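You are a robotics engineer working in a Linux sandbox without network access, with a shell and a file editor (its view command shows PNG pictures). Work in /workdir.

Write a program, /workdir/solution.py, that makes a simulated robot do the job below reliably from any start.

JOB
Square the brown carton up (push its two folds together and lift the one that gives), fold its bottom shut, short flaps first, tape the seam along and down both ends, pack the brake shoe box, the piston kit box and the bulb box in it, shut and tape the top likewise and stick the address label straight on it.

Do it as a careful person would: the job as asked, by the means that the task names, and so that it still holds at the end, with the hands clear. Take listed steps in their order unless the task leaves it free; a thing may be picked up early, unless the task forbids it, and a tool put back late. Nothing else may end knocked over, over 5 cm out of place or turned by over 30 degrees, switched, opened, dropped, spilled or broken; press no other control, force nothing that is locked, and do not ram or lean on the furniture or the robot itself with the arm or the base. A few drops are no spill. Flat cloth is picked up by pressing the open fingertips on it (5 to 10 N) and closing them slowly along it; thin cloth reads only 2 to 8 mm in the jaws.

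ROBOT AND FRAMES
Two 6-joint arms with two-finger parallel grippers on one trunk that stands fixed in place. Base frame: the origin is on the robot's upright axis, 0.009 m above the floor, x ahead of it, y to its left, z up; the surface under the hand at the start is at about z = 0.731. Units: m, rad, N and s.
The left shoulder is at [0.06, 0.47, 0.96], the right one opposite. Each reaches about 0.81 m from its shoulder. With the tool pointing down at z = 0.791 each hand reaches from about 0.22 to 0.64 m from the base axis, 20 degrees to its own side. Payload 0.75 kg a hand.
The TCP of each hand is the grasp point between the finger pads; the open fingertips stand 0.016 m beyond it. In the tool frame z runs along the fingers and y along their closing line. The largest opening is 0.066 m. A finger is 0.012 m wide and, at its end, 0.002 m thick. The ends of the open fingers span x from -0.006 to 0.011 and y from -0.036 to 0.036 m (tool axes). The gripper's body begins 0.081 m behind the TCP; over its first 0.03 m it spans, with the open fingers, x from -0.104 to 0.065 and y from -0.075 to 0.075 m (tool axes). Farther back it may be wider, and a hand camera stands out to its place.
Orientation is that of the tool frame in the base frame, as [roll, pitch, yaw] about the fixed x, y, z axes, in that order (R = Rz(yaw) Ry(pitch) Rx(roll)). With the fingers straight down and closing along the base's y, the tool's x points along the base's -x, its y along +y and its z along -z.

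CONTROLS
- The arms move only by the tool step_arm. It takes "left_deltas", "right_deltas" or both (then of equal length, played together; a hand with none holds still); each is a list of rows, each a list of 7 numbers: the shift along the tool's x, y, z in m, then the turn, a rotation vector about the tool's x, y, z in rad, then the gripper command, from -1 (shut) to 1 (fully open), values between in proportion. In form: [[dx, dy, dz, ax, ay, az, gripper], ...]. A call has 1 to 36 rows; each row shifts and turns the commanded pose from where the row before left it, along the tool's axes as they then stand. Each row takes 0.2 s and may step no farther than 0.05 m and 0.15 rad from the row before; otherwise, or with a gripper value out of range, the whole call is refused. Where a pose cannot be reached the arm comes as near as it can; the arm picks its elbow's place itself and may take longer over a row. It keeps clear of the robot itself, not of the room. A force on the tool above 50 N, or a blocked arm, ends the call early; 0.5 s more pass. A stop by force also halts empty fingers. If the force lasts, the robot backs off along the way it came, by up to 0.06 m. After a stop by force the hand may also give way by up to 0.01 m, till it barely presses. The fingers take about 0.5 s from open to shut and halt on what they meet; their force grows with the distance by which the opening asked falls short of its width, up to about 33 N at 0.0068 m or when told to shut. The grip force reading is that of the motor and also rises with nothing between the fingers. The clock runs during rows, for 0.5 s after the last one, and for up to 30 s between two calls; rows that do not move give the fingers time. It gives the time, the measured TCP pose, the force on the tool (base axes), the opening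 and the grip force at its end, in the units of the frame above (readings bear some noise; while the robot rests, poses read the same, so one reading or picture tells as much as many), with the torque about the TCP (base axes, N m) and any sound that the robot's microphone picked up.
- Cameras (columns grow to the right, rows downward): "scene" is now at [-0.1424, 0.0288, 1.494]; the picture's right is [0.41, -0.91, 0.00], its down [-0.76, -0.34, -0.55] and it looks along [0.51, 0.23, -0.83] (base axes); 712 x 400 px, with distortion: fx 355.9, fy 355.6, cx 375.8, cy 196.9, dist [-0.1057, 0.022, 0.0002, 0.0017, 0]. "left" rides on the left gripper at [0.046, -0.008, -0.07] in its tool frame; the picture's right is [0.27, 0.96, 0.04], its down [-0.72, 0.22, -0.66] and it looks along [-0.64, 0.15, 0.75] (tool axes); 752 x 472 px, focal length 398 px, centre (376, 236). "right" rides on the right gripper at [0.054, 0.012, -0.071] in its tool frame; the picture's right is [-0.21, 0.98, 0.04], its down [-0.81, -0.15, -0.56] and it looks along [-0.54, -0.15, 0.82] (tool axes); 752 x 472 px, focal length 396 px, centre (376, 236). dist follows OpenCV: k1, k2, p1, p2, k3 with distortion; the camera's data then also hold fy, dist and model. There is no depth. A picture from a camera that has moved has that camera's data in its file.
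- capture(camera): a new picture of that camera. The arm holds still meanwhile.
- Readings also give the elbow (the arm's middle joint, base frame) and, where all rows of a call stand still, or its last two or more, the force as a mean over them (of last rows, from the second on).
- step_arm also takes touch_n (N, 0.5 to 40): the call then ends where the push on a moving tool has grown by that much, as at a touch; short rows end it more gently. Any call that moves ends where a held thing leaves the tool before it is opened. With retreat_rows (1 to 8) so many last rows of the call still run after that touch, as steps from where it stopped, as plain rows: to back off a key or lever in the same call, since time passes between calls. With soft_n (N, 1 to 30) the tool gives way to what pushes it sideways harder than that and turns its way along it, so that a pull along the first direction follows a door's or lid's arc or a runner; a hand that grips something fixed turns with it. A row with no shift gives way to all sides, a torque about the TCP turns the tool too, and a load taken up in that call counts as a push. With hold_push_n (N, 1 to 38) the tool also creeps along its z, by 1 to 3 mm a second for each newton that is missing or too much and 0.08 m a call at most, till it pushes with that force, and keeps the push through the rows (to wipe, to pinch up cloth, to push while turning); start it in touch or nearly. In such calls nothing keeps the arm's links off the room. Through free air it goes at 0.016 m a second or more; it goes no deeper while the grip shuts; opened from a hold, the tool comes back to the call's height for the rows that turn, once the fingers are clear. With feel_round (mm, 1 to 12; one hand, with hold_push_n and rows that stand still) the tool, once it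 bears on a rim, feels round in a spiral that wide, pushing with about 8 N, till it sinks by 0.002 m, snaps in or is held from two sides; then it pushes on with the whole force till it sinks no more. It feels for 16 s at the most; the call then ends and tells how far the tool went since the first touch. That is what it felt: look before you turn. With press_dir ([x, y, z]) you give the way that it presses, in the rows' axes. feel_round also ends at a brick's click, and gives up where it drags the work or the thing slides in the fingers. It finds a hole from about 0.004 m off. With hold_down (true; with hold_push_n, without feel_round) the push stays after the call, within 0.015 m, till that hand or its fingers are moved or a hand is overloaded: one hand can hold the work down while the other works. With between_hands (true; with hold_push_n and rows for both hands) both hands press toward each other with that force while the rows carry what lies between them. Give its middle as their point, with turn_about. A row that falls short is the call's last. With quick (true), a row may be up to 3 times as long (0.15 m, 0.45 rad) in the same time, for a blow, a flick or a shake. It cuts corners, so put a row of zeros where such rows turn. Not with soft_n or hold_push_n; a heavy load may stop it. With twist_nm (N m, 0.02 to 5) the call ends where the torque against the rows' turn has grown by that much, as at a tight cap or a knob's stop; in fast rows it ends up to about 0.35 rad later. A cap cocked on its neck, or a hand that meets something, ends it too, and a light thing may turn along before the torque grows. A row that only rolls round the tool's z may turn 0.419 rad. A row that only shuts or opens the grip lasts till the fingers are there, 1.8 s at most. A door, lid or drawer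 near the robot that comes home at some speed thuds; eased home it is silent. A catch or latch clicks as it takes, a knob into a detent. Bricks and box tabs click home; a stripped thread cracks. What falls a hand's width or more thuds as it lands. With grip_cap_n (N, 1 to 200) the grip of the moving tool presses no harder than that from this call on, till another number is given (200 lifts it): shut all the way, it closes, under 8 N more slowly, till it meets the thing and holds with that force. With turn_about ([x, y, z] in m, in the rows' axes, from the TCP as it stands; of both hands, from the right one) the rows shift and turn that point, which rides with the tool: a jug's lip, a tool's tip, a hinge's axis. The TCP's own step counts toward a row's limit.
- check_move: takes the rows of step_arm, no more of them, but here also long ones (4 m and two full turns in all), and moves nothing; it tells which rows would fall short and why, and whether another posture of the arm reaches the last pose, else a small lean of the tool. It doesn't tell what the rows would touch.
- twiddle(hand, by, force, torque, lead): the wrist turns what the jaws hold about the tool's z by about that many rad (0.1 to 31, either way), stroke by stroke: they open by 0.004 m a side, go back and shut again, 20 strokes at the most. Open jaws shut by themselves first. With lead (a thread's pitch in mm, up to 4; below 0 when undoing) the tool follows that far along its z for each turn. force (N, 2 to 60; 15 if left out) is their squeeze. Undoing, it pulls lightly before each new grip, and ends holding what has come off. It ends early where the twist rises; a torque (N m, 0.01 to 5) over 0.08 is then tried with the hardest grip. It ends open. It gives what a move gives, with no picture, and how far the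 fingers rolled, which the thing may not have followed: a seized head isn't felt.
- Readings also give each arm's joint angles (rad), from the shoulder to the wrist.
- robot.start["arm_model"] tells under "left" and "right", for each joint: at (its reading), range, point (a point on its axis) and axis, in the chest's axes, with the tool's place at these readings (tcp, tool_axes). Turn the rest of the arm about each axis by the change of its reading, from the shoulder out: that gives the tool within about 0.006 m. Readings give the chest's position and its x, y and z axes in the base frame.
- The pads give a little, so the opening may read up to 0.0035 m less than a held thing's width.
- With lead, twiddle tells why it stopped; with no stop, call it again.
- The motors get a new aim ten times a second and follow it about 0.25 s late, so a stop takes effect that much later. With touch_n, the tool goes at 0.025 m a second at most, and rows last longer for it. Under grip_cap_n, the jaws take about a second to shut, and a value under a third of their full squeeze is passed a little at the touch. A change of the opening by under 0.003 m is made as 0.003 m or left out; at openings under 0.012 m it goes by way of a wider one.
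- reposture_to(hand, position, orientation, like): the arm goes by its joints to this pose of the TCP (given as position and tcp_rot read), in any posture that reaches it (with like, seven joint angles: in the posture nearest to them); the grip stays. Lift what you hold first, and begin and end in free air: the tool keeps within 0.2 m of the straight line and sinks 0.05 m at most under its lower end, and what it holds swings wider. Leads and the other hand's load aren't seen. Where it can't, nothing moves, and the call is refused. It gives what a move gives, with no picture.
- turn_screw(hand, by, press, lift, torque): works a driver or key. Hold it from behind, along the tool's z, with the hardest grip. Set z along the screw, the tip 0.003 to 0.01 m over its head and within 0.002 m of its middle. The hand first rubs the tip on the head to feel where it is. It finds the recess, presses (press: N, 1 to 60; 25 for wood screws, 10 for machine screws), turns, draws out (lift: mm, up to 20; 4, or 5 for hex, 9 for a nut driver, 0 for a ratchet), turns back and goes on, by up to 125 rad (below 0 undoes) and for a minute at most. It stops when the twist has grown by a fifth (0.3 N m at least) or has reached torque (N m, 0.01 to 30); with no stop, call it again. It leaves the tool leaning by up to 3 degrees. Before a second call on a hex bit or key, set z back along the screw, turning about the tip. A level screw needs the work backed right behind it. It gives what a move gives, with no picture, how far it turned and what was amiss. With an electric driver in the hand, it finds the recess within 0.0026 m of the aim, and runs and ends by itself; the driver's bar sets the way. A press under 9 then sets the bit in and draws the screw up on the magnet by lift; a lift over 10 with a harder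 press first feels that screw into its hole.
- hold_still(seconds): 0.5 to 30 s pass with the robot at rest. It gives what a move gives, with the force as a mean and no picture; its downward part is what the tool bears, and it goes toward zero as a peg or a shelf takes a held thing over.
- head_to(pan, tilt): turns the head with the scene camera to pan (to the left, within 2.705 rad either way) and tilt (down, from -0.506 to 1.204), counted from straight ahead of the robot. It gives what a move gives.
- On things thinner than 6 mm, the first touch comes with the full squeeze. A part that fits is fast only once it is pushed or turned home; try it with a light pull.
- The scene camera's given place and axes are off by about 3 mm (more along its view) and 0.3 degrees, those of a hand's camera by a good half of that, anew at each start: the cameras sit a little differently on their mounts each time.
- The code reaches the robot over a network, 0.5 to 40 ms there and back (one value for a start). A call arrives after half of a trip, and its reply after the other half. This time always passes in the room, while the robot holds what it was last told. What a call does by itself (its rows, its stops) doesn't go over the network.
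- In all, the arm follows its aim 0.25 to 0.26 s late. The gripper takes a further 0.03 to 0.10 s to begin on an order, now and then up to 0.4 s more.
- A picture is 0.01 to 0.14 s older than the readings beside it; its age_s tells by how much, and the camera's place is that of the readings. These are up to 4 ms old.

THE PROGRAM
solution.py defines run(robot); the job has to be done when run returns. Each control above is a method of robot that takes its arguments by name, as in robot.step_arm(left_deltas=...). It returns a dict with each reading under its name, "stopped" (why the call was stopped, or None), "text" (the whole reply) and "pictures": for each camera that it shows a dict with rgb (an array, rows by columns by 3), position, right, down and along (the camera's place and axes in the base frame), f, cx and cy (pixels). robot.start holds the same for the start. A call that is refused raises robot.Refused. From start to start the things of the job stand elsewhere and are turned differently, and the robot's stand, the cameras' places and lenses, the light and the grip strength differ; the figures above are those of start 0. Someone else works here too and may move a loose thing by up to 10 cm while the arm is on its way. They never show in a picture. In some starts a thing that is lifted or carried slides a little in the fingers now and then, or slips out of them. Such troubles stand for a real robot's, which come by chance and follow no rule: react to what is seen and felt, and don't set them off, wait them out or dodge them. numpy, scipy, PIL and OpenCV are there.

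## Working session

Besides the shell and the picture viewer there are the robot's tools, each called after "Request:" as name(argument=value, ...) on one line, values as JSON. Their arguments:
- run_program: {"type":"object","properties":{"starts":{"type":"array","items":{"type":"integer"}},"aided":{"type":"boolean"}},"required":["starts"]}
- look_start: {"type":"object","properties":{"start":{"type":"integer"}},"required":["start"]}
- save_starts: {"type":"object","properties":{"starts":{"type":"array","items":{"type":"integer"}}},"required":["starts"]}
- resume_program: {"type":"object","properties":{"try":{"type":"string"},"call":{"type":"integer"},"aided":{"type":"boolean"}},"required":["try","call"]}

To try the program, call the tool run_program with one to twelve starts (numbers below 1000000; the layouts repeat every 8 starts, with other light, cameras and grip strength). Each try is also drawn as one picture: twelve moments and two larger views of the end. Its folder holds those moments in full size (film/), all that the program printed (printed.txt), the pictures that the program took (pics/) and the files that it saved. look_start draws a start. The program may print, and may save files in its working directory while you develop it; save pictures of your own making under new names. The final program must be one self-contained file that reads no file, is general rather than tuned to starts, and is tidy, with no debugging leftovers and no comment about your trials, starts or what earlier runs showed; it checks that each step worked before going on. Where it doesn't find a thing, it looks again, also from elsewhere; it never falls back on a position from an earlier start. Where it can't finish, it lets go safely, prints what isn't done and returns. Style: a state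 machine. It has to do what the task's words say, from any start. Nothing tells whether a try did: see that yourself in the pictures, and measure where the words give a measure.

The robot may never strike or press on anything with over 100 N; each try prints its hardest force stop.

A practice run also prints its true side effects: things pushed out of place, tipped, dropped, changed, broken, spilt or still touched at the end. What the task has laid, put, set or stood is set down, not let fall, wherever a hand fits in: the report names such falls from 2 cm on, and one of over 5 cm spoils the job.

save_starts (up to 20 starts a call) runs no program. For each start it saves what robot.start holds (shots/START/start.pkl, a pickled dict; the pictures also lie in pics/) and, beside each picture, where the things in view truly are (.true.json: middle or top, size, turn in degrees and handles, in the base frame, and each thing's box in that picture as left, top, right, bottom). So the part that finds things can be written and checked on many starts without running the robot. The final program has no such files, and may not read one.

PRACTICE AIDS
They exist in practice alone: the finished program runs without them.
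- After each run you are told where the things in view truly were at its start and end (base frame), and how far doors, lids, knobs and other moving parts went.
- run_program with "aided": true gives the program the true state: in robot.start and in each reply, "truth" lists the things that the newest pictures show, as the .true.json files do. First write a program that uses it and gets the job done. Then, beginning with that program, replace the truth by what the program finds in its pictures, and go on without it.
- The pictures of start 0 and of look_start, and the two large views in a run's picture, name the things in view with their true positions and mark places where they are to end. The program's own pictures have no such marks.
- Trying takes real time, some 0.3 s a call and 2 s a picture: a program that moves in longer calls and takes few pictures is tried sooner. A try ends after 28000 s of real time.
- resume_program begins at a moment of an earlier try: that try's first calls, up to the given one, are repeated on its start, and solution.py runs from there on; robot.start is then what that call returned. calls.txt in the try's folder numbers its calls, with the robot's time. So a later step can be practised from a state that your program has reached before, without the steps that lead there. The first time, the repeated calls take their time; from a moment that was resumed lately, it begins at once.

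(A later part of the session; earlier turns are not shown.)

```bash
cd /workdir && sed -n 283,652p p/d_job.py
```

```text
                 for hand, along in zip(HANDS, (-0.005, WIDTH + 0.005))}
        first_tilt = max(range(18, 33, 2),
                         key=lambda tilt_deg: min(0.018, spare_reach('left', at_fold('left', 0, 0, tilt_deg, *spans['left']))))

        def left(angle_deg, slide, off=0.0, up=0.0):
            along = np.interp(angle_deg, sliding, [-0.005, slide])
            height = np.interp(angle_deg, [18, 28, 50, 100], [0.003, 0.01, 0.017, 0.022])
            tilt_deg = np.interp(angle_deg, [18, 40, 65, 102], [first_tilt, max(30, first_tilt), 37, 57])
            return at_fold('left', along - off, height + up, tilt_deg, *spans['left'])

        def right(angle_deg, slide, off=0.0, up=0.0):
            along, height = WIDTH * level(rad(angle_deg))[:2] + 0.002 * level(rad(angle_deg / 2))[:2]
            along += np.interp(angle_deg, sliding, [-0.008, slide])
            height += np.interp(angle_deg, [10, 40], [self.fold_height, CARD])
            tilt_deg = np.interp(angle_deg, [60, 90, 105, 135], [25, 10, 0, -12]) - np.interp(off, [0, 0.011], [0, 5])
            return at_fold('right', along + off, height + up, tilt_deg, *spans['right'])

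        def margin(slide):
            return min(0.005, room('left', left(78, slide), []), room('left', left(102, slide, 0.012), blocks),
                       room('right', right(135, slide), []))

        slide = max([*np.arange(0.06, 0.151, 0.01), 0.04, 0.02, 0], key=margin)
        log(spans, slide, first_tilt)  #D

        def opened(angle_deg, share=1.0, hands=HANDS, behind=0.0):
            angle = rad(angle_deg)
            push = share * np.interp(angle_deg, [12, 24, 50], [20, 10, 7])
            force = -u * (push * cos(angle) + 1.5 * sin(angle)) - Z * push * sin(angle)
            brace = -u * (force @ u) - Z * np.interp(angle_deg, [15, 26], [5 + 6 * share, 0])
            poses = {'left': (left(angle_deg, slide), brace), 'right': (right(angle_deg, slide - behind), force)}
            return {hand: arms.pressing(hand, *poses[hand]) for hand in hands}

        arms.swing(left=[left(start, 0, 0, 0.08), left(102, slide)], right=right(start, 0, 0.011, 0.07))
        self.eyes.confirm(carton)
        arms.line(0.01, left(start, 0), right(start, 0, 0.011), rest=2)
        arms.line(0.005, **opened(start, 0, ['left']))
        self.other_stances = [carton.varied(vec(*u * slide, 0, angle - carton.shape[0], 0, 0, 0, 0, 0)) for angle in rad([25, 50, 83])]
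        up = 0
        for off in (0.008, 0.005, 0.002, -0.001, -0.003):
            up += 0.6 * (right(start, 0).p - arms.pose('right').p)[2]
            arms.line(0.005, right=right(start, 0, off, up))
        arms.sweep(lambda s: opened(start, s), 10)
        for angle_deg in (start + 12, start + 24):
            arms.sweep(lambda s: opened(angle_deg - 12 * (1 - s)), 7)
            given = (arms.pose('left').p - left(angle_deg, slide).p - arms.pose('right').p + right(angle_deg, slide).p) @ u
            log('  given', round(given, 4))  #D
            if not -0.0045 < given < 0.011:
                self.fold_height -= 0.001 * np.sign(given)
                raise Trouble('the fingers have slipped off a fold' if given > 0 else 'the carton has come up flat')
        arms.sweep(lambda s: opened(np.interp(s, [0, 1], [start + 24, 80])), 25)
        note('80')  #D
        behind = (left(80, slide).p - arms.pose('left').p) @ u
        arms.sweep(lambda s: opened(80 + 22 * s, behind=behind * s), 12)
        note('102', 'scene', behind)  #D
        arms.line(0.004, left(102, slide, 0.012))
        note('off')  #D
        arms.line(0.01, left(102, slide, 0.03, 0.06))
        arms.line(0.025, left(40, slide, 0.17, 0.2))
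        note('gone')  #D
        arms.sweep(lambda s: opened(102 + 34 * s, hands=['right'], behind=behind), 16)
        note('136')  #D
        arms.sweep(lambda s: {'right': right(136 - 30 * s, slide - behind, 0, 0.035 * s)}, 14, rest=4)
        arms.line(0.025, right=right(60, slide, 0, 0.12))
        arms.swing(**PARK)
        require(self.look().shape[0] > rad(60), 'the carton has sprung back')
        return 'check_square'

    def check_square(self):
        if self.look().shape[0] < rad(60):
            return 'square'
        self.steps_done, self.other_stances = 1, []
        return 'stand'

    def stand(self):
        self.carry(STAND_PLACE, (0, 13, 13, 0.033), (-90, -8, -13, 0.012), self.work_needs)
        return 'true_up'

    def true_up(self):
        """Squeezes the ends square, as the short flaps jam in a tube that is a few degrees out."""
        arms, carton = self.arms, self.look()

        def hands(clearance, up=0.0):
            poses = clamp(carton.at(0, 0, 0.01 + up), heading(carton.R[:, 0]), 0, (10, 10), clearance, WIDE)
            return {hand: replace(pose, R=turn(Z, rad(2)) @ pose.R) for hand, pose in poses.items()}

        arms.swing(**hands(0.04, 0.1))
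        arms.line(**hands(0.015))
        arms.line(0.003, **hands(0))
        arms.line(0.003, **{hand: arms.pressing(hand, pose, -SIDE[hand] * carton.R[:, 0] * 8) for hand, pose in hands(0).items()}, rest=3)
        note('true')  #D
        arms.line(0.003, **hands(0))
        arms.line(0.005, **hands(0.02))
        arms.line(**hands(0.04, 0.1))
        arms.swing(**PARK)
        self.carton = replace(carton, shape=vec(np.pi / 2, *carton.shape[1:]))
        return 'fold_short'

    def work_needs(self, carton):
        carton = carton if self.upright else carton.varied(FOLDING_DRIFT)
        holding = [steady(carton.lid(), 0.03), on_far_flap(carton, 90, 0, 0.052, 0)]
        turning = [] if self.upright else [clamp(carton.at(0, -0.035, 0.015), heading(carton.R[:, 0]), 75, (12, 12), 0.015)['left']]
        taping = gun_at(carton.lid(), -0.125, -0.025, 72).moved(Y * (GUN_SPARE - 0.015)) @ GUN_GRIP
        return [('left', pose) for pose in holding + turning] + [('right', taping), ('right', gun_beside(carton, 1, 0.055, 0.03))]

    def free_place(self, carton, place, needs):
        """The carton set down as near to a place as leaves room for it and for the hands' poses that needs() lists."""
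        blocks = self.blocks()
        wish, play = np.array(place).T
        foot = np.min(carton.corners()[:, 2])
        carton = carton.varied(vec(*wish[:2] - carton.p[:2], self.table.p[2] - foot, wish[2] - heading(carton.R[:, 0])))

        def merit(change):
            moved = carton.varied(change)
            hull, = moved.blocks()
            margins = [min(distance(hull, block), distance(block, hull)) - 0.02 * (place is PACK_PLACE) for block in blocks]
            margins.append((moved.p - self.table.p) @ self.table.R[:, 0] - 0.025)
            margins += [room(hand, pose, blocks) for hand, pose in needs(moved)]
            return -np.sum(np.exp(np.array(margins) / -0.006)) - 50 * norm(change * (1, 1, 1, 0.15)) ** 2

        steps = np.linspace(-1, 1, 7)
        return carton.varied(max((np.insert(play * (x, y, yaw), 2, 0) for x in steps for y in steps for yaw in steps[::3]), key=merit))

    def carry(self, place, first, last, needs=lambda carton: []):
        """Takes the carton between both hands and sets it down near a place, rolled as the hands roll.

        first and last hold the hands' roll, their two dips and the grip's height over the carton's middle."""
        arms, carton = self.arms, self.look()
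        if self.other_stances and carton.R[2] @ self.other_stances[0].R[2] > 0.9:
            first, last = SHIFTING
        quarter = turn(carton.R[:, 0], rad(last[0] - first[0]))
        lever = Z * first[3] + quarter[2] * last[3]
        corners = carton.corners() - carton.p - lever
        goal = self.free_place(replace(carton, R=quarter @ carton.R), place, lambda moved: [
            *needs(moved), *clamp(moved.at(*carton.R.T @ lever), heading(moved.R[:, 0]), last[0], last[1:3], 0.01).items()])

        def hands(s, clearance, lift=0.0, squeeze=0):
            middle, yaw, roll, *dips = mix(*[(end.at(*carton.R.T @ lever), heading(end.R[:, 0]), *grip[:3])
                                             for end, grip in ((carton, first), (goal, last))], s)
            middle[2] = self.table.p[2] + lift - np.min(corners @ turn(carton.R[:, 0], rad(roll - first[0]))[2])
            poses = clamp(middle, yaw, roll, np.add(dips, np.interp(lift, [0.03, 0.1], [0, 13]) * cos(rad(roll))), clearance)
            return {hand: arms.pressing(hand, pose, squeeze * (Z / 10 - SIDE[hand] * level(yaw))) if squeeze else pose
                    for hand, pose in poses.items()}

        arms.swing(**{hand: [hands(0, 0.04, 0.1)[hand], hands(0.5, 0)[hand], hands(1, 0)[hand]] for hand in HANDS})
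        self.eyes.confirm(carton)
        self.other_stances = [goal]
        arms.line(**hands(0, 0.014, 0.04))
        arms.line(**hands(0, 0.012))
        arms.line(0.004, **hands(0, 0))
        arms.line(0.003, **hands(0, 0, 0, SQUEEZE), rest=2)
        note('squeezed', None)  #D
        arms.line(0.006, **hands(0, 0, 0.022, SQUEEZE))
        note('lifted')  #D
        arms.sweep(lambda s: hands(s, 0, 0.022, SQUEEZE), 24)
        note('moved')  #D
        arms.line(0.005, **hands(1, 0, 0, SQUEEZE))
        arms.line(0.004, **hands(1, 0))
        arms.line(0.005, **hands(1, 0.015, 0.002))
        arms.line(**hands(1, 0.03, 0.14))
        arms.swing(**PARK)
        require(self.look().R[2] @ goal.R[2] > 0.9, 'the carton has not turned over')
        require(self.carton.near(goal, 0.02, 7), 'the carton has not come to its place')
        self.other_stances, self.set_at = [], goal

    def fold_short(self):
        """The fingers' backs bear down on the flaps' edges, since a level push would buckle the tube; the flaps spring back by half."""
        arms, carton = self.arms, self.look()
        u, w = carton.R[:, 0], carton.R[:, 1]

        def push(angle_deg, force=0.0, off=0.0):
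            dip_deg, twist_deg, skew_deg = (np.interp(angle_deg, [0, 30, 65, 100, 130], keys)
                                            for keys in ([0, 21, 34, 45, 68], [0, 0, 30, 48, 42], [10, 12, 14, 10, 0]))
            poses = {}
            for hand, side, inward in (('left', LEFT, turn(Z, -rad(skew_deg)) @ u), ('right', RIGHT, -u)):
                R = axes(dipped(inward, dip_deg), dipped(inward, dip_deg - 90) * np.tan(rad(twist_deg)) - w)
                pose = on_edge(carton.flap(side, rad(angle_deg)), R).moved(Z * off)
                poses[hand] = arms.pressing(hand, pose, dipped(inward, dip_deg + 69) * force)
            return poses

        stops = (0, 30, 65, 100, 122 if self.upright else 130, 60)
        arms.swing(**{hand: [push(angle_deg, 0, 0.05 * (angle_deg == 0))[hand] for angle_deg in stops] for hand in HANDS})
        self.eyes.confirm(carton)
        arms.line(**push(0, 0, 0.012))
        arms.line(0.004, **push(0, 1.5))
        for a, b in zip(stops, stops[1:]):
            arms.sweep(lambda s: push(a + (b - a) * s, 2.5) if b > a else push(a + (b - a) * s, 0, 0.012 * s), 11)
            note(b)  #D
            require(max(norm(arms.lag(hand)) for hand in HANDS) < 0.024, 'a short flap is jammed')
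        arms.line(**push(30, 0, 0.06))
        arms.swing(**PARK)
        self.carton = carton.folded(0, 65, 0, 65)
        self.look()  #D
        return 'fold_far'

    def fold_far(self):
        arms, carton = self.arms, self.look()
        lid, start = carton.lid(), carton.flap_deg(FAR)
        u, w = carton.R[:, 0], carton.R[:, 1]

        def hold(up):
            spot = lid.at(-0.052 - 0.15 * min(up, 0.06), 0.012, up - 0.016)
            return fingertips(spot, turn(u, rad(14)) @ axes(dipped(-u, 67), -w), WIDE, y=0.035)

        def roll(a, b):
            arms.sweep(lambda s: {'left': pinch(carton, 'left', FAR, a + (b - a) * s)}, 1 + int(abs(b - a) / 4))

        grip = pinch(carton, 'left', FAR, start, 0.04)
        arms.swing(left=[grip.back(0.08).moved(Z * 0.03), grip, pinch(carton, 'left', FAR, 80)], right=hold(0.14))
        arms.line(left=grip.back(0.05))
        arms.line(left=grip, right=hold(0.06 if start < 25 else 0.14))
        require(0.002 < arms.jaws('left', 0, 15) < 0.007, 'the jaws have missed the far flap')
        if start < 25:
            arms.line(0.005, right=hold(0))
        note('held')  #D
        roll(start, 44)
        note('44')  #D
        arms.line(0.01, right=hold(0.14))
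        roll(44, 78)
        note('78')  #D
        arms.swing(right=PARK['right'])
        roll(78, 60)
        self.carton = carton.folded(carton.flap_deg(NEAR), 87, 58, 87)
        return 'fold_near'

    def fold_near(self):
        """A finger's back bears down on the flap's edge, so that the carton neither slides nor tips; then the far flap is let go."""
        arms, carton = self.arms, self.look()
        u, w = carton.R[:, 0], carton.R[:, 1]

        def push(angle_deg, share=0.0, off=0.0):
            R = axes(dipped(w, np.interp(angle_deg, [0, 25, 90], [0, 21, 33])), -u)
            force = w * np.interp(angle_deg, [0, 25], [2, 0]) - Z * np.interp(angle_deg, [20, 45, 90], [7, 5.5, 5])
            return arms.pressing('right', on_edge(carton.flap(NEAR, rad(angle_deg)), R).moved(Z * off), force * share)

        arms.swing(right=[push(0, 0, 0.05), push(45), push(90)])
        arms.line(right=push(0, 0, 0.012))
        arms.line(0.004, right=push(0, 1))
        note('on')  #D
        for a in (0, 45):
            arms.sweep(lambda s: {'right': push(a + 45 * s, 1)}, 14)
            note(a + 45, 'scene', I_(1000 * (arms.pose('right').p - push(a + 45).p) @ carton.R))  #D
            require(norm(arms.pose('right').p - push(a + 45).p) < 0.016, 'the near flap is jammed')
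        arms.sweep(lambda s: {'right': push(90 - 45 * s, 0, 0.015 * s)}, 9)
        arms.line(right=push(30, 0, 0.05))
        held, crease = arms.goal('left'), carton.flap(FAR, 0).p
        arms.sweep(lambda s: {'left': nudge(vec(0, 0, 0, *u * rad(-22 * s)), crease) @ held}, 6)
        arms.jaws('left', 0.03)
        arms.line(left=arms.goal('left').back(0.07))
        arms.line(left=arms.goal('left').moved(Z * 0.06))
        self.carton = carton.folded(*CREASED)
        return 'hold_flaps'

    def hold_flaps(self):
        """Both long flaps are pressed shut at once; the left hand then spreads its fingers over the seam, which frees the right."""
        arms, carton = self.arms, self.look()

        def push(s, force, off=0.0):
            angles = np.interp(s, [0, 0.9], [CREASED[NEAR] - 4, 90]), np.interp(s, [0, 1], [CREASED[FAR] - 4, 90])
            poses = on_near_flap(carton, angles[0], off), on_far_flap(carton, angles[1], off)
            return {hand: arms.pressing(hand, pose, carton.flap(side, rad(angle)).R[:, 1] * force)
                    for hand, side, angle, pose in zip(HANDS[::-1], (NEAR, FAR), angles, poses)}

        arms.swing(**{hand: [push(0, 0, 0.012)[hand].back(0.06), push(1, 0)[hand]] for hand in HANDS})
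        arms.line(**push(0, 0, 0.012))
        arms.line(0.005, **push(0, 1))
        arms.sweep(lambda s: push(s, 1.5 + 3.5 * s), 13)
        arms.line(0.004, right=push(1, 9)['right'])
        note('shut', 'scene', *[I_(1000 * (arms.pose(hand).p - push(1, 0)[hand].p) @ carton.R) for hand in HANDS])  #D
        require(all(self.rests_on(*item) for item in push(1, 0).items()), 'the long flaps have not come down on the short ones')
        self.carton = carton.folded(90, 90, 90, 90)
        require(self.look().near(carton, 0.015, 7), 'the carton has slid away under the hands')
        carton = self.carton
        spread = on_far_flap(carton, 90, 0, 0.052, 0)
        arms.sweep(lambda s: {'left': arms.pressing('left', on_far_flap(carton, 90, 0, spread.gap * s), -Z * 5)}, 8)
        note('open', 'scene', I_(1000 * (arms.pose('left').p - on_far_flap(carton, 90, 0, 0.052).p) @ carton.R))  #D
        arms.line(0.004, left=arms.pressing('left', spread, -Z * 14))
        note('pressed', 'scene', I_(1000 * (arms.pose('left').p - spread.p) @ carton.R))  #D
        require(self.rests_on('left', spread), 'the long flaps are not held shut')
        arms.line(0.01, right=arms.pose('right').back(0.05).moved(carton.R[:, 0] * 0.02))
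        arms.swing(right=arms.aim['right'] - vec(0.6, 0.1, 0, 0, 0, 0))
        arms.swing(right=PARK['right'])
        return 'take_gun'

    def take_gun(self):
        arms, gun = self.arms, self.eyes.follow(self.gun)
        arms.swing(right=gun_grip(gun, 0.034).back(0.2))
        arms.line(right=gun_grip(gun).back(0.09))
        gun = self.eyes.confirm(gun, 'right', 0.015)
        grip = gun_grip(gun)
        arms.line(right=grip.back(0.06))
        arms.line(0.01, right=grip, rest=2)
        note('around', None)  #D
        held_up = -arms.lag('right')[2]
        require(held_up < 0.009, 'the fingers have come down on the tape gun')
        if held_up > 0.002 or arms.reply['right_force'][2] > 14:
            gun = gun.varied(vec(0, 0, max(held_up, 0.002), 0))
            arms.line(0.003, right=gun_grip(gun), rest=2)
            note('eased', None)  #D
        if not (self.gun_place and gun.near(self.gun, 0.03, 15)):
            self.gun_place = self.gun = gun
        require(0.015 < arms.jaws('right', 0) < 0.025, 'the jaws have missed the handle of the tape gun')
        arms.load['right'] = (GUN_GRIP.inverse().at(*GUN_BALANCE), GUN_WEIGHT)
        arms.sweep(lambda s: {'right': gun_raised(gun, s, GUN_PICK)}, 22)
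        require(arms.width('right') > 0.015, 'the tape gun has slipped out')
        return 'right_gun'

    def swing_gun(self, *poses):
        """Takes the gun to the first of the poses; it is turned high up, since it may hang low."""
        target = best_posture('right', list(poses))
        for roll in (self.arms.aim['right'][5], target[5]):
            log('  inhand', inhand(self))  #D
            self.arms.swing(right=vec(*GUN_ALOFT, roll))
        log('  inhand', inhand(self))  #D
        self.arms.swing(right=list(poses))

    def right_gun(self):
        """Its weight may have swivelled the gun in the jaws: the hand turns back while the gun's side rests against the carton."""
        arms, carton = self.arms, self.look()
        first = roomiest('right', [gun_beside(carton, 1, off, 0.03) for off in (0.06, 0.045, 0.035)], [], 0.02)
        self.swing_gun(first, gun_beside(carton, 0))
        arms.line(0.01, right=gun_beside(carton, 1, 0.005))
        note('beside', 'right')  #D
        arms.sweep(lambda s: {'right': gun_beside(carton, 1 - s)}, 20, rest=3)
        note('righted', 'right')  #D
        arms.line(right=gun_beside(carton, 0, 0.015, 0.01))
        arms.line(right=gun_beside(carton, 0, 0.02, 0.1))
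        for bend in (1, -1):
            arms.swing(right=GUN_HANGING * (1, 1, 1, 1, bend, 1))
        return 'tape'

    def tape(self):
        """Rolls up the right end, along the seam and down the left end, and tips the gun onto its blade to cut."""
        arms, lid = self.arms, self.look().lid()
        u, w = lid.R[:, 0], lid.R[:, 1]
        end, top = LENGTH / 2 + CARD + ROLLER_RADIUS, ROLLER_RADIUS
        bias, now = np.zeros(3), [end + 0.03, 0.03, -30, 0, 0]

        def at(along, height, lean_deg, push_u, push_z):
            seam = lid.moved(lid.R @ bias)
            grip = gun_at(seam, along, height, lean_deg) @ GUN_GRIP
            return {'right': arms.pressing('right', grip, u * push_u + Z * push_z, seam.at(along, 0, height))}

        def roller():
            return self.held_gun().at(*GUN_ROLLER)

        def roll(*key, step=0.005, rest=1, feel=None):
            count = 1 + int(max(norm(np.subtract(key, now)[:2]) / step, abs(key[2] - now[2]) / 3))
            arms.sweep(lambda s: at(*mix(now, key, s)), count, rest)
            now[:] = key
            TAPE.append(f"{I_([key[0]*1000, key[1]*1000])}>{I_(roller() * 1000 - vec(key[0], 0, key[1]) * 1000)}{'!' * (arms.width('right') > 0.02)}{''.join(w[0] for w in ' '.join(SPY.snd).split())}{trueroller(self)}"); SPY.snd = []  #D
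            require(arms.width('right') < 0.024 and abs(roller()[0] - key[0] - bias[0]) < 0.02, 'the roller has caught on the carton')
            if feel is not None:
                bias[feel] = np.clip((roller() - vec(key[0], 0, key[1]))[feel], -0.013, 0.013)

        def first_lean(height):
            """As steep as leaves the tape roll clear of the table."""
            return np.interp(lid.p[2] + height - self.table.p[2], [0.064, 0.125], [-59, -87])

        def aside():
            return roller_aside(self.eyes.view('left'), lid.at(now[0], 0, now[1]), w)

        def hang(per_opening):
            """How far the roller has sunk because a weak grip has been pried open."""
            return np.clip(per_opening * (arms.width('right') - width - 0.0003), 0, 0.025)

        def press_left_end(height):
            height += hang(14)
            roll(-end, height, steepest_lean(lid, height, arms.misreading('right')), 5.5, 0, rest=3, feel=0)

        arms.swing(right=[gun_at(lid, *key) @ GUN_GRIP for key in (now[:3], (end, -0.04, -70), (0, 0, 10), (-end, -0.04, 60))])
```

```bash
cd /workdir && cat p/a_geom.py
```

```text
"""Erects, packs, tapes and labels a carton with two arms. Units: m, rad, N; names ending in _deg hold degrees."""
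from collections import Counter, namedtuple
from contextlib import suppress
from dataclasses import dataclass, replace
from functools import cache
from itertools import product

import cv2
import numpy as np
from scipy.ndimage import gaussian_filter1d, map_coordinates, maximum_filter1d
from scipy.optimize import minimize
from scipy.spatial import ConvexHull
from scipy.spatial.transform import Rotation

# ---------------------------------------------------------------- geometry

rad, deg, sin, cos, norm = np.radians, np.degrees, np.sin, np.cos, np.linalg.norm
X, Y, Z = np.eye(3)


def vec(*values):
    return np.array(values, float)


def unit(v):
    return v / norm(v)


def turn(axis, angle):
    x, y, z = axis
    k = np.array([[0, -z, y], [z, 0, -x], [-y, x, 0]])
    return np.eye(3) + sin(angle) * k + (1 - cos(angle)) * k @ k


def from_rotvec(v):
    angle = norm(v)
    return turn(v / angle, angle) if angle > 1e-12 else np.eye(3)


def to_rotvec(R):
    return Rotation.from_matrix(R).as_rotvec()


def wrap(angle, period=2 * np.pi):
    return (angle + period / 2) % period - period / 2


def heading(v):
    return np.arctan2(v[1], v[0])


def level(angle):
    return vec(cos(angle), sin(angle), 0)


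def axes(z, x):
    """Tool axes with the fingers along z and the camera on the side of x."""
    z = unit(z)
    x = unit(x - z * (x @ z))
    return np.column_stack([x, np.cross(z, x), z])


def dipped(direction, dip_deg):
    """A level direction, tipped downward."""
    return direction * cos(rad(dip_deg)) - Z * sin(rad(dip_deg))


def mix(a, b, s):
    return [x + (y - x) * s for x, y in zip(a, b)]


@dataclass
class Pose:
    """A frame in the base frame; for a hand, gap is the opening of its jaws (None leaves them)."""
    p: np.ndarray
    R: np.ndarray
    gap: float = None

    def at(self, x, y, z):
        return self.p + self.R @ vec(x, y, z)

    def __matmul__(self, local):
        return replace(local, p=self.at(*local.p), R=self.R @ local.R)

    def inverse(self):
        return Pose(-self.R.T @ self.p, self.R.T)

    def moved(self, shift):
        return replace(self, p=self.p + shift)

    def back(self, distance):
        return self.moved(-self.R[:, 2] * distance)

    def toward(self, other, s):
        return Pose(self.p + (other.p - self.p) * s, self.R @ from_rotvec(to_rotvec(self.R.T @ other.R) * s), other.gap)


def nudge(change, pivot=np.zeros(3)):
    """A shift by change[:3] and a turn about a pivot by change[3:]."""
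    R = from_rotvec(change[3:])
    return Pose(change[:3] + pivot - R @ pivot, R)


def fingertips(point, R, gap=None, x=0.004, y=0.0):
    """The hand pose that puts the spot (x, y) of the fingers' end plane on a point."""
    return Pose(point - R @ vec(x, y, 0.016), R, gap)


class Trouble(Exception):
    """A step did not work."""


def require(condition, trouble):
    if not condition:
        raise Trouble(trouble)


# ---------------------------------------------------------------- arms

HANDS = ('left', 'right')
SIDE = {'left': -1.0, 'right': 1.0}
SHOULDER = {'left': vec(0.06, 0.47, 0.96), 'right': vec(0.06, -0.47, 0.96)}
UPPER_ARM, FOREARM, HAND, ELBOW_CRANK = 0.30586, 0.3, 0.19974, 0.196
JOINT_LOW = vec(-3.054, -1.815, 0.035, -3.054, -1.8326, -3.054)
JOINT_HIGH = vec(3.054, 1.2217, 3.1067, 3.054, 2.199, 3.054)
JOINT_FRICTION, FRICTION_PER_SAG = vec(0.0026, 0.0055, 0.0035, 0.0018, 0.0034, 0.0036), vec(0, 0.57, 0.6, 0.2, 0, 0)
JOINT_SAG, LOAD_SAG = vec(0, 0.05, 0.021, 0.11, 0.07, 0), vec(0, 0.0057, 0.0027, 0.019, 0.0095, 0.057)
JOINT_STIFFNESS = vec(160, 280, 330, 40, 160, 20)
WIDE = 0.066


def forward(hand, q):
    s = SIDE[hand]
    base = turn(Z, s * q[0])
    forearm = base @ turn(Y, q[1] + q[2])
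    R = forearm @ turn(Z, s * q[3]) @ turn(Y, q[4]) @ turn(Z, s * q[5])
    upper = base @ vec(sin(q[1] + ELBOW_CRANK), 0, cos(q[1] + ELBOW_CRANK))
    return Pose(SHOULDER[hand] + upper * UPPER_ARM + forearm[:, 2] * FOREARM + R[:, 2] * HAND, R)


def joint_torques(hand, q, lever, force):
    """The torques that exert a force at a point given in the tool's axes."""
    point = forward(hand, q).at(*lever)
    return np.array([force @ (forward(hand, q + step).at(*lever) - point) for step in np.eye(6) * 1e-5]) / 1e-5


def spare_reach(hand, pose):
    return UPPER_ARM + FOREARM - norm(pose.at(0, 0, -HAND) - SHOULDER[hand])


def postures(hand, pose):
    """The two sets of joint angles that reach a pose: wrist bent one way or the other."""
    require(spare_reach(hand, pose) > 0, f'the {hand} hand cannot reach that far')
    s, wrist = SIDE[hand], pose.at(0, 0, -HAND) - SHOULDER[hand]
    bend = np.arccos((wrist @ wrist - UPPER_ARM ** 2 - FOREARM ** 2) / (2 * UPPER_ARM * FOREARM))
    lift = np.arctan2(norm(wrist[:2]), wrist[2]) - np.arctan2(FOREARM * sin(bend), UPPER_ARM + FOREARM * cos(bend))
    M = (turn(Z, heading(wrist)) @ turn(Y, lift + bend)).T @ pose.R
    arm = [s * heading(wrist), lift - ELBOW_CRANK, bend + ELBOW_CRANK]
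    a, b, c = s * heading(M[:, 2]), np.arccos(np.clip(M[2, 2], -1, 1)), s * np.arctan2(M[2, 1], -M[2, 0])
    return vec(*arm, a, b, c), vec(*arm, wrap(a + np.pi), -b, wrap(c + np.pi))


def joint_room(q):
    return np.min(np.minimum(q - JOINT_LOW, JOINT_HIGH - q))


def joint_path(hand, q, poses):
    path = []
    for pose in poses:
        q = q + min((wrap(option - q) for option in postures(hand, pose)), key=lambda change: np.abs(change).sum())
        path.append(q)


def best_posture(hand, poses):
    """Joint angles at the first pose from which the others are followed farthest from the joints' ends."""
    poses = poses[:1] + [a.toward(b, s / 6) for a, b in zip(poses, poses[1:]) for s in range(1, 7)]

    def merit(q):
        return min(joint_room(joint_path(hand, q, poses)), 0.5) - 0.05 * abs(q[3])
    return max(postures(hand, poses[0]), key=merit)


class Arms:
    """Moves both arms, allowing for friction, sag, the offsets of the joints' readings and how each arm sits on the trunk."""

    def __init__(self, robot):
        self.robot = robot
        self.reply = robot.start
        self.offset, self.lead = ({hand: np.zeros(6) for hand in HANDS} for _ in range(2))
        self.seat = {hand: nudge(np.zeros(6)) for hand in HANDS}
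        self.aim = {hand: self.joints(hand) for hand in HANDS}
        self.sent = {hand: forward(hand, self.reading(hand)) for hand in HANDS}
        self.gap = {hand: WIDE for hand in HANDS}
        self.load = {hand: (np.zeros(3), 0) for hand in HANDS}
        self.sounds = Counter()

    def reading(self, hand):
        return np.delete(self.reply[hand + '_joint angles'], 2)

    def joints(self, hand):
        return self.reading(hand) + self.offset[hand]

    def pose(self, hand):
        return self.seat[hand] @ forward(hand, self.joints(hand))

    def goal(self, hand):
        return self.seat[hand] @ forward(hand, self.aim[hand])

    def misreading(self, hand):
        """Where the robot takes its hand to be, in the axes of the hand."""
        return self.pose(hand).inverse() @ forward(hand, self.reading(hand))

    def path(self, hand, poses):
        return joint_path(hand, self.aim[hand], [self.seat[hand].inverse() @ pose for pose in poses])

    def solids(self, hand):
        return [solid(self.seat[hand], 0, 1, part) for part in arm_solids(hand, self.joints(hand), self.width(hand))]

    def lag(self, hand):
        """How far the hand stays behind its goal, as when it presses on something."""
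        return self.goal(hand).p - self.pose(hand).p

    def width(self, hand):
        return self.reply[hand + '_gripper_width']

    def pressing(self, hand, pose, force, point=None):
        """The goal at which the soft arm, stopped at that pose, presses with that force at a point."""
        q = self.path(hand, [pose])[0]
        lever = vec(0.004, 0, 0.016) if point is None else pose.R.T @ (point - pose.p)
        return replace(self.seat[hand] @ forward(hand, q + joint_torques(hand, q, lever, force) / JOINT_STIFFNESS), gap=pose.gap)

    def sag(self, hand, q):
        lever, weight = self.load[hand]
        return JOINT_SAG * joint_torques(hand, q, (0, 0, -0.14), Z) + LOAD_SAG * joint_torques(hand, q, lever, Z * weight)

    def command(self, hand):
        """The joint readings to ask for so that the arm comes to rest on its aim."""
        asked = self.aim[hand] - self.offset[hand] + self.lead[hand] + self.sag(hand, self.aim[hand])
        return np.clip(asked, JOINT_LOW + 0.02, JOINT_HIGH - 0.02)

    def reposture(self, hand, q):
        """Goes to joint angles by the robot's own planner, which also sets the commanded pose outright."""
        self.aim[hand], self.lead[hand] = q, np.zeros(6)
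        asked = self.command(hand)
        pose = self.sent[hand] = forward(hand, asked)
        self.reply = self.robot.reposture_to(hand=hand, position=pose.p.tolist(), like=np.insert(asked, 2, 0).tolist(),
                                             orientation=Rotation.from_matrix(pose.R).as_euler('xyz').tolist())

    def take_up(self, hand):
        """Takes up the command where the arm stands."""
        try:
            self.reposture(hand, self.joints(hand))
        except self.robot.Refused:
            self.sent[hand] = forward(hand, self.reading(hand))

    def follow(self, paths, gaps=None, **options):
        """Plays joint paths of equal length."""
        rows = {hand: [] for hand in paths}
        for i in range(min(map(len, paths.values()))):
            goals, pieces = {}, 1
            for hand, path in paths.items():
                friction = JOINT_FRICTION + FRICTION_PER_SAG * np.abs(self.sag(hand, path[i]))
                pull = self.lead[hand] + (path[i] - self.aim[hand]) * friction / 0.001
                self.lead[hand], self.aim[hand] = np.clip(pull, -friction, friction), path[i]
                if gaps and gaps[hand][i] is not None:
                    self.gap[hand] = gaps[hand][i]
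                a, b = self.sent[hand], forward(hand, self.command(hand))
                pieces = max(pieces, 1 + int(max(norm(b.p - a.p) / 0.045, norm(to_rotvec(a.R.T @ b.R)) / 0.14)))
                goals[hand] = b
            for hand, goal in goals.items():
                for left in range(pieces, 0, -1):
                    a, b = self.sent[hand], self.sent[hand].toward(goal, 1 / left)
                    row = [*a.R.T @ (b.p - a.p), *to_rotvec(a.R.T @ b.R), min(1, 2 * self.gap[hand] / WIDE - 1)]
                    rows[hand].append([float(value) for value in row])
                    self.sent[hand] = b
        count = min(map(len, rows.values()))
        for part in np.array_split(np.arange(count), -(-count // 36)):
            deltas = {hand + '_deltas': [rows[hand][i] for i in part] for hand in rows}
            self.reply = self.robot.step_arm(**deltas, **options)
            self.sounds.update(str(self.reply.get('heard')).split(', '))
            stopped = self.reply['stopped']
            if stopped or 'out of reach' in self.reply['text']:
                for hand in HANDS if stopped else rows:
                    self.take_up(hand)
                require(not stopped, stopped)
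                return

    def swing(self, **targets):
        """Moves through free air by the joints. A target is joint angles, a pose, or a list of the poses to come."""
        ends, count = {}, 1
        for hand, target in targets.items():
            target = [target] if isinstance(target, Pose) else target
            if isinstance(target, list):
                self.gap[hand] = self.gap[hand] if target[0].gap is None else target[0].gap
                target = best_posture(hand, [self.seat[hand].inverse() @ pose for pose in target])
            start = self.aim[hand]
            if start[4] * target[4] < 0:
                straight, bend = start + (target - start) * start[4] / (start[4] - target[4]), np.eye(6)[4] * np.sign(start[4]) * 0.2
                self.swing(**{hand: straight + bend})
                self.reposture(hand, straight - bend)
            change = np.abs(target - self.aim[hand]) / vec(0.07, 0.08, 0.1, 0.13, 0.13, 0.13)
            ends[hand], count = target, max(count, 1 + int(change.max()))
        shares = [*np.arange(1, count + 1) / (count + 0.3), 1, 1]
        self.follow({hand: [self.aim[hand] + (end - self.aim[hand]) * s for s in shares] for hand, end in ends.items()})

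    def sweep(self, poses_at, count, rest=1, **options):
        """Follows poses_at(s), a pose for each moving hand, as s goes from 0 to 1."""
        steps = [poses_at(min(1, i / count)) for i in range(1, count + rest + 1)]
        poses = {hand: [step[hand] for step in steps] for hand in steps[0]}
        self.follow({hand: self.path(hand, poses[hand]) for hand in poses},
                    {hand: [pose.gap for pose in poses[hand]] for hand in poses}, **options)

    def line(self, step=0.02, left=None, right=None, **options):
        ends = {hand: (self.goal(hand), pose) for hand, pose in zip(HANDS, (left, right)) if pose}
        count = 1 + int(max(max(norm(b.p - a.p) / step, norm(to_rotvec(a.R.T @ b.R)) / 0.08) for a, b in ends.values()))
        self.sweep(lambda s: {hand: a.toward(b, s) for hand, (a, b) in ends.items()}, count, **options)

    def jaws(self, hand, gap, force=200):
        self.load[hand] = (np.zeros(3), 0)
        self.follow({hand: [self.aim[hand]] * 4}, {hand: [gap] * 4}, grip_cap_n=force)
        return self.width(hand)

    def withdraw(self, hand, back, clear):
        """Draws a hand back along its fingers and up to a clear height, nearer to its shoulder if it must."""
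        start = self.pose(hand).back(back)
        for share in (0, 0.25, 0.5, 1):
            pose = start.moved(Z * share * max(0, clear - start.p[2]))
            inward = unit(SHOULDER[hand] - pose.at(0, 0, -HAND))
            pose = pose.moved(inward * max(0, 0.025 - spare_reach(hand, pose)))
            if joint_room(self.path(hand, [pose])) > 0:
                self.line(0.012, **{hand: pose})
        while self.goal(hand).p[2] < clear - 0.03 and self.aim[hand][1] > -0.5:
            self.swing(**{hand: self.aim[hand] - vec(0, 0.15, 0, 0, 0, 0)})
```

```bash
cd /workdir && ./LG 140_start110 9 13 220; echo; ./LG 140_start106 8 17 420
```

```text
== 9 take_gun
  [37] look tape (419,-479,762,-29) by(0,0,0) 0 0.80 | sq90 bb90 bf90 bl90 br90 tb-2 tf4 bro(324,-154,862)-57/90
  [38] look tape (417,-478,762,-28) by(-2,1,0) 0 0.83 r(357,-465,840) lag(-1,1,-2) w34 | sq90 bb90 bf90 bl90 br90 tb-2 tf4 bro(324,-154,862)-57/90 confirm
   around r(352,-463,752) lag(1,-1,-4) w34 |
   eased r(353,-463,752) lag(0,0,0) w34 |
== 10 right_gun
  [39] look carto(393,-113,859,-56) by(-5,-2,0) 89,90,93,93,90,6 0.94 r(417,-499,1054) lag(-1,2,-2) w20 | sq90 bb90 bf90 bl90 br90 tb-2 tf4 bro(324,-154,862)-57/90 droop57
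  inhand 
  inhand 
  inhand 
  STOP 171 stopped in row 4 (right hand): the held thing left the tool; the commanded pose is now the measured one
  [39] TROUBLE stopped in row 4 (right hand): the held thing left the tool; the commanded pose is now the measured one r(449,-273,1080) lag(0,0,0) w0 | thud
== 11 recover
== 12 check_place
  [40] look carto(392,-112,859,-57) by(0,2,-1) 89,51,89,54,88,4 0.89 | sq90 bb53 bf53 bl87 br87 bro(324,-151,862)-58/90 droop-101
== 13 hold_flaps
  [41] look carto(392,-112,859,-57) by(0,0,0) 89,51,89,54,88,4 0.89 | sq90 bb53 bf53 bl87 br87 bro(324,-151,862)-58/90 droop-101
  [41] shut l(397,-52,932) lag(-5,0,-12) w0 r(384,-150,929) lag(-4,-5,-14) w0 | 0,5,3 -1,1,4
  [42] look carto(392,-113,859,-57) by(0,-1,0) 89,90,90,92,90,4 0.97 | sq90 bb90 bf90 bl90 tf2 bro(323,-152,862)-57/90 droop-140
  [42] open l(378,-65,939) lag(-8,-1,-13) w52 | 1,8,3
  [42] pressed l(374,-68,933) lag(-11,2,-30) w52 | 1,8,3

== 8 hold_flaps
  [37] look carto(397,-116,858,-54) by(-1,2,-1) 88,48,87,37,87,1 0.84 l(325,36,1030) lag(1,0,1) w30 r(359,-135,1033) lag(0,-1,-1) w0 | sq89 bb37 bf45 bl87 br86 bro(332,-158,860)-55/90
  [37] shut l(396,-59,929) lag(-2,2,-11) w0 r(388,-156,927) lag(-3,-4,-14) w0 | 0,1,1 0,0,3
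  [38] look carto(393,-116,858,-49) by(-3,0,5) 89,90,90,90,90,1 0.96 | sq89 bb90 bf90 bl90 bro(333,-163,860)-49/90
  [38] open l(374,-71,936) lag(-8,-2,-12) w52 | 1,8,2
  [38] pressed l(370,-75,929) lag(-12,1,-28) w52 | 2,8,1
== 9 take_gun
  [39] look tape (536,-430,761,-30) by(0,0,0) 0 1.00 | sq91 bb90 bf90 bl90 tf2 bro(329,-164,860)-51/90
  [40] look tape (535,-428,761,-30) by(-1,1,0) 0 0.79 r(474,-413,837) lag(0,0,-1) w34 | sq91 bb90 bf90 bl90 tf2 bro(329,-164,860)-51/90 confirm
   around r(472,-410,750) lag(0,-1,-4) w35 |
   eased r(472,-409,751) lag(0,-2,-1) w34 |
== 10 right_gun
  [41] look carto(389,-117,858,-51) by(-4,-1,-1) 90,90,91,89,90,3 0.96 r(535,-448,1050) lag(-1,0,1) w19 | sq91 bb90 bf90 bl90 br90 tf2 bro(328,-164,860)-51/90 droop57
  inhand 
  inhand 
  inhand 
  [41] beside r(443,-244,1053) lag(0,0,1) w19 |
  [41] righted r(439,-245,1070) lag(-1,1,1) w19 |
== 11 tape
  [42] look carto(389,-117,858,-51) by(0,0,0) 90,90,91,89,90,3 0.95 r(637,-468,1395) lag(3,0,-4) w19 | sq91 bb90 bf90 bl90 tf2 bro(328,-164,860)-51/90 droop2
  aside 1 0.47
  aside 0 0.47
  aside -2 0.48
  aside -3 0.47
  aside -2 0.47
  aside -5 0.26
  [48] hold l(390,-3,925) lag(-4,7,-30) w0 r(443,-152,1135) lag(3,2,-14) w19 | rip
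  [48] try r(355,-27,1134) lag(0,2,-15) w19 |
  [48] end l(393,-2,925) lag(-7,9,-37) w0 r(221,148,916) lag(5,-2,1) w19 | 82
  roll 146,-41>-1,4,-4 126,-43>-3,3,-2 126,-40>-4,2,-4r 126,-26>-4,3,-4r 126,-12>-4,4,-4 126,-3>-5,3,-5r 130,32>-5,4,0 103,32>-1,4,0 101,12>0,5,-1r 88,20>-2,4,1 86,12>0,5,-1r 75,12>4,7,-1 50,12>2,6,0r 0,12>4,14,-2r -60,12>4,18,-2rr -95,12>5,20,-3r -110,12>4,19,-3 -108,14>-3,18,-3 -144,12>4,16,-5 -144,-5>5,21,-3 -126,-9>8,21,-2r -126,-11>12,20,-1 -126,-31>19,19,-2 -126,-50>20,17,-2 -126,-50>15,18,1s
== 12 lift_gun
== 13 put_gun
  inhand 
  inhand 
  inhand 
== 14 check_tape
  [49] look carto(404,-107,858,-43) by(15,10,8) 90,85,92,87,90,2 0.97 | sq91 bb90 bf90 bl90 br90 bro(351,-162,860)-43/90
  tape 41,41,41,40,40,40,40,40,40,40,40,40,40,40,40,40,39,39,39,40,39,39,39,39,39,39,40,39,39,39,39,39,39,39,40
  tape 25,25,94,98,98
  tape 92,91,88,82,85
  [52] TROUBLE the tape does not run along the whole seam and down both ends |
== 15 recover
== 16 check_place
  [53] look carto(404,-107,858,-43) by(0,0,0) 90,44,88,45,88,2 0.85 | sq91 bb90 bf90 bl90 br90 bro(351,-162,860)-43/90
== 17 shift
  [54] look carto(404,-107,858,-43) by(0,0,0) 90,44,87,45,88,2 0.85 | sq91 bb90 bf90 bl90 br90 bro(351,-162,860)-43/90
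  [54] TROUBLE the right hand cannot reach that far l(328,0,1080) lag(2,1,-1) w43 |
```

```bash
cd /workdir && cat p/z_dev.py; grep -n "GUN_" p/b_things.py | head -30; sed -n '/^class Gun/,/^class Label/p' p/b_things.py
```

```text
import pickle, base64, traceback, time, zlib
np.set_printoptions(precision=4,suppress=True,linewidth=200)
DEVOFF={0:[[0.32,0,-0.45,-0.54,1.11,-2.83],[-1.31,-0.1,-0.1,3.11,0.6,-1.52]],3:[[0.56,-0.14,0.57,-0.97,-1.76,-2.38],[0.9,-0.33,0.94,-0.86,-3.14,3.08]]}
def log(*a):
    with open('log.txt','a') as f: print(*a,file=f)
I_=lambda v:','.join(str(int(round(x))) for x in v)
class Spy:
    def __init__(s,robot): s.r=robot;s.start=robot.start;s.Refused=robot.Refused;s.n=DEV['call'];s.shots=[];s.T={};s.seen={};s.moved=set();s.saves=[];s.trace=[];s.job=None;s.snd=[]
    def __getattr__(s,name):
        def f(**k):
            r=getattr(s.r,name)(**k);s.n+=1
            if name=='capture':
                a=s.job.arms;p=dict(r['pictures'][k['camera']]);p['rgb']=cv2.imencode('.png',p['rgb'])[1].ravel()
                s.shots.append(dict(cam=k['camera'],tag=s.job.state,pic=p,off=dict(a.offset),seat=plain(a.seat),err=dict(s.job.eyes.mount_error),job=plain({k:v for k,v in s.job.__dict__.items() if k not in('arms','eyes')}),r={k:v for k,v in {**a.reply,**r}.items() if k not in('pictures','truth')},truth=r.get('truth'),n=s.n))
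                s.seen={t['name'].replace('brown carton ',''):t for t in r.get('truth') or []};s.T.update(s.seen)
            else:
                s.moved|={h for h in HANDS if h+'_deltas' in k}
                s.trace.append((s.n,s.job.state,{h:(s.job.arms.aim[h]-s.job.arms.offset[h],s.job.arms.command(h),s.job.arms.lead[h],0,h+'_deltas' in k) for h in HANDS},{k:v for k,v in r.items() if k not in('pictures','truth')}))
                if r.get('stopped'): log('  STOP',s.n,r['stopped'])
                s.snd+=[l[7:] for l in r['text'].split('\n') if l.startswith('heard')]
                ex=[l for l in r['text'].split('\n') if not any(k in l for k in('time_s','_position','tcp_rot','_force','mean force','torque:','gripper_w','joint angles','elbow:','chest','head pan','joints allow','stops so','stopped in','heard'))]
                if ex and name!='check_move': log('  note',s.n,ex)
            return r
        return f
def note(tag='',cam='scene',*more):
    a=SPY.job.arms;T=SPY.seen if cam=='' else {}
    if cam and DEV['pics']: SPY.capture(camera=cam);SPY.shots[-1]['tag']=tag;T=SPY.seen
    log(' ',f'[{len(SPY.shots)-1}]' if cam is not None else '',tag,*[f"{h[0]}({I_(a.pose(h).p*1000)}) lag({I_(a.lag(h)*1000)}) F({I_(a.reply[h+'_force'])}) w{a.width(h)*1000:.0f}" for h in HANDS if h in SPY.moved],'|',
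        *['sq%.0f'%(180-t['now'] if 'back' in n else t['now']) for n,t in T.items() if 'wall' in n][:1],*sorted(f"{''.join(w[0] for w in n.split()[1::-1])}{t['now']:.0f}" for n,t in T.items() if 'flap' in n and abs(t['now'])>1.5 and not(SPY.job.upright and 'bottom' in n and t['now']>88)),
        *[f"{n[:3]}({I_(vec(*T[n]['centre'])*1000)}){T[n].get('yaw',0):.0f}/{T[n].get('tilt','')}" for n in DEV['watch'] if n in T],*pivot(T),*SPY.snd,*more);SPY.moved=set();SPY.snd=[]
def pivot(T):
    a=SPY.job.arms;t=T.get('red tape gun')
    if t and a.load['right'][1]:
        h=(a.pose('right')@GUN_GRIP.inverse()).R.T@(vec(*t['centre'])-vec(*t['handles'][0]));yield 'droop%.0f'%deg(np.arctan2(-h[2],h[0]))
def seen(g,f,share,*more):
    SPY.shots[-1].update(guess=plain(g),found=plain(f),tag='look '+f.name)
    note(f"look {f.name[:5]}({I_([*f.p*1000,deg(heading(f.R[:,0]))])}) by({I_([*(f.p-g.p)[:2]*1000,deg(wrap(heading(f.R[:,0])-heading(g.R[:,0])))])}) {I_(deg(np.ravel(f.shape)))} {share:.2f}",'',*more)
TAPE=[]
def gunrel(job):
    SPY.capture(camera='scene');SPY.shots.pop();T=SPY.seen;t=T.get('red tape gun');R=job.carton.lid().R
    if not t or 'brown carton' not in T: return ''
    c=vec(*T['brown carton']['centre']);g=job.arms.pose('right')@GUN_GRIP.inverse()
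    return f"c{np.round((c-job.carton.p)@R*1000,1)} g{np.round((vec(*t['centre'])-c)@R*1000,1)} h{np.round((vec(*t['handles'][0])-c)@R*1000,1)} tq{job.arms.reply['right_wrist_torque']@R[:,1]:.2f}"
def trueroller(job):
    if 'roller' not in DEV['watch']: return ''
    SPY.capture(camera='scene');SPY.shots.pop();t=SPY.seen.get('red tape gun');L=job.carton.lid().inverse()
    if not t: return '[?]'
    c,h=(complex(*L.at(*p)[::2]) for p in (t['centre'],t['handles'][0]));k=(c-h)/complex(.088,.017);r=c+k/abs(k)*complex(.141,-.05)
    return f"[{r.real*1e3:.0f},{r.imag*1e3:.0f};{job.arms.width('right')*1e4:.0f}]"
def inhand(job):
    if 'roller' not in DEV['watch']: return ''
    SPY.capture(camera='right');SPY.shots.pop();t=SPY.seen.get('red tape gun')
    if not t: SPY.capture(camera='scene');SPY.shots.pop();t=SPY.seen.get('red tape gun')
    if not t: return '[?]'
    L=job.arms.pose('right').inverse();c,h=(L.at(*p) for p in (t['centre'],t['handles'][0]));d=c-h;a=np.arctan2(d[2],d[0]);k=-complex(c[0],c[2])*np.exp(-1j*a)
    return f"c{I_(c*1000)} h{I_(h*1000)} droop{deg(a):.0f} tcp({k.real*1e3:.1f},{-k.imag*1e3:.1f}) w{job.arms.width('right')*1e3:.1f}"
def checkpoint(job):
    if TAPE: log('  roll',*TAPE);TAPE.clear()
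    d={k:v for k,v in job.__dict__.items() if k not in('arms','eyes')}
    SPY.saves.append((job.state,SPY.n,pickle.dumps((plain(d),plain({k:v for k,v in job.arms.__dict__.items() if k not in('robot','reply')}),plain({k:v for k,v in job.eyes.__dict__.items() if k not in('robot','arms')}),SPY.T)),{k:v for k,v in job.arms.reply.items() if k!='pictures'}))
    log(f"== {len(SPY.saves)-1} {job.state} call {SPY.n} t={job.arms.reply['time_s']:.0f}")
    if len(SPY.saves)>DEV['count'] or sum(job.troubles.values())>DEV['troubles'] or (len(SPY.saves)>1 and job.state==DEV['stop']): raise KeyboardInterrupt
def plain(v):
    if hasattr(v,'__dataclass_fields__'): return ('@',type(v).__name__,plain(v.__dict__))
    if isinstance(v,dict): return {k:plain(x) for k,x in v.items()}
    return [plain(x) for x in v] if isinstance(v,list) else v
def rich(v):
    if isinstance(v,tuple) and len(v)==3 and isinstance(v[0],str) and v[0]=='@': return globals()[v[1]](**rich(v[2]))
    if isinstance(v,dict): return {k:rich(x) for k,x in v.items()}
    return [rich(x) for x in v] if isinstance(v,list) else v
def run(robot):
    global SPY
    SPY=Spy(robot);job=SPY.job=Job(SPY)
    if DEV['saved']:
        a,b,c,SPY.T=pickle.loads(base64.b64decode(DEV['saved']));job.__dict__.update(rich(a));job.arms.__dict__.update(rich(b));job.eyes.__dict__.update(rich(c))
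    if DEV['state']: job.state=DEV['state']
    job.troubles=Counter()
    job.box_tries=Counter(job.box_tries)
    try: job.run()
    except KeyboardInterrupt: pass
    except Exception: log(traceback.format_exc()[-700:]);print('EXCEPTION')
    pickle.dump(SPY.shots,open('log.pkl','wb'));pickle.dump((SPY.saves,SPY.trace),open('saves.pkl','wb'))
6:GUN_PIVOT, GUN_PICK = vec(-0.06, -0.017, 0), Pose(vec(-0.063, -0.017, -0.014), np.diag([1.0, -1, -1]))
7:GUN_GRIP = nudge(vec(-0.004, 0, 0, 0, rad(15), 0), GUN_PIVOT) @ GUN_PICK
8:GUN_ROLLER, ROLLER_RADIUS, GUN_THICKNESS = vec(0.141, -0.05, 0), 0.0125, 0.058
9:GUN_BALANCE, GUN_WEIGHT = vec(0.035, 0.01, 0), 3.5
191:        return [solid(self, (x, y, 0), (length, width, GUN_THICKNESS)) for x, y, length, width in parts]
195:    return nudge(vec(0, 0, 0, 0, angle, 0), GUN_PIVOT)
class Gun(Thing):
    """Lies on its side, with x from the handle toward the roller."""
    name: str = 'tape gun'
    colour, likeness, turn_deg = ORANGE, 0.65, 180

    def solids(self):
        return [solid(self, (-0.088, -0.017, 0), 1, HANDLE), solid(self, (0.036, 0.0105, 0.001), (0.107, 0.107, 0.048), DRUM)]

    def blocks(self):
        parts = (-0.088, -0.017, 0.13, 0.022), (0.036, 0.01, 0.106, 0.07), (0.036, 0.01, 0.07, 0.106), (0.11, -0.03, 0.085, 0.065)
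        return [solid(self, (x, y, 0), (length, width, GUN_THICKNESS)) for x, y, length, width in parts]


def swivel(angle):
    return nudge(vec(0, 0, 0, 0, angle, 0), GUN_PIVOT)


@dataclass
class Label(Thing):
```

```bash
cd /workdir && sed -n '/^def tape_runs/,/^def [a-z_]*(/p' p/c_eyes.py; python3 t/v.py -r 140_start106 -i=49,51,52 -n 2 -s 1
```

```text
def tape_runs(view, start, end, across):
    """Whether a line is taped all along."""
    line = np.linspace(start, end, 2 + int(norm(end - start) / 0.006))
    paleness = view.paleness(line[:, None] + np.outer(np.linspace(-0.05, 0.05, 21), across))
    share = np.median(paleness[:, 8:13], axis=1) / np.median(paleness[:, np.r_[:3, -3:0]])
    log('  tape', I_(share * 100))  #D
    return np.all(share < 0.85)


def shows_inside(view, carton, box):
```

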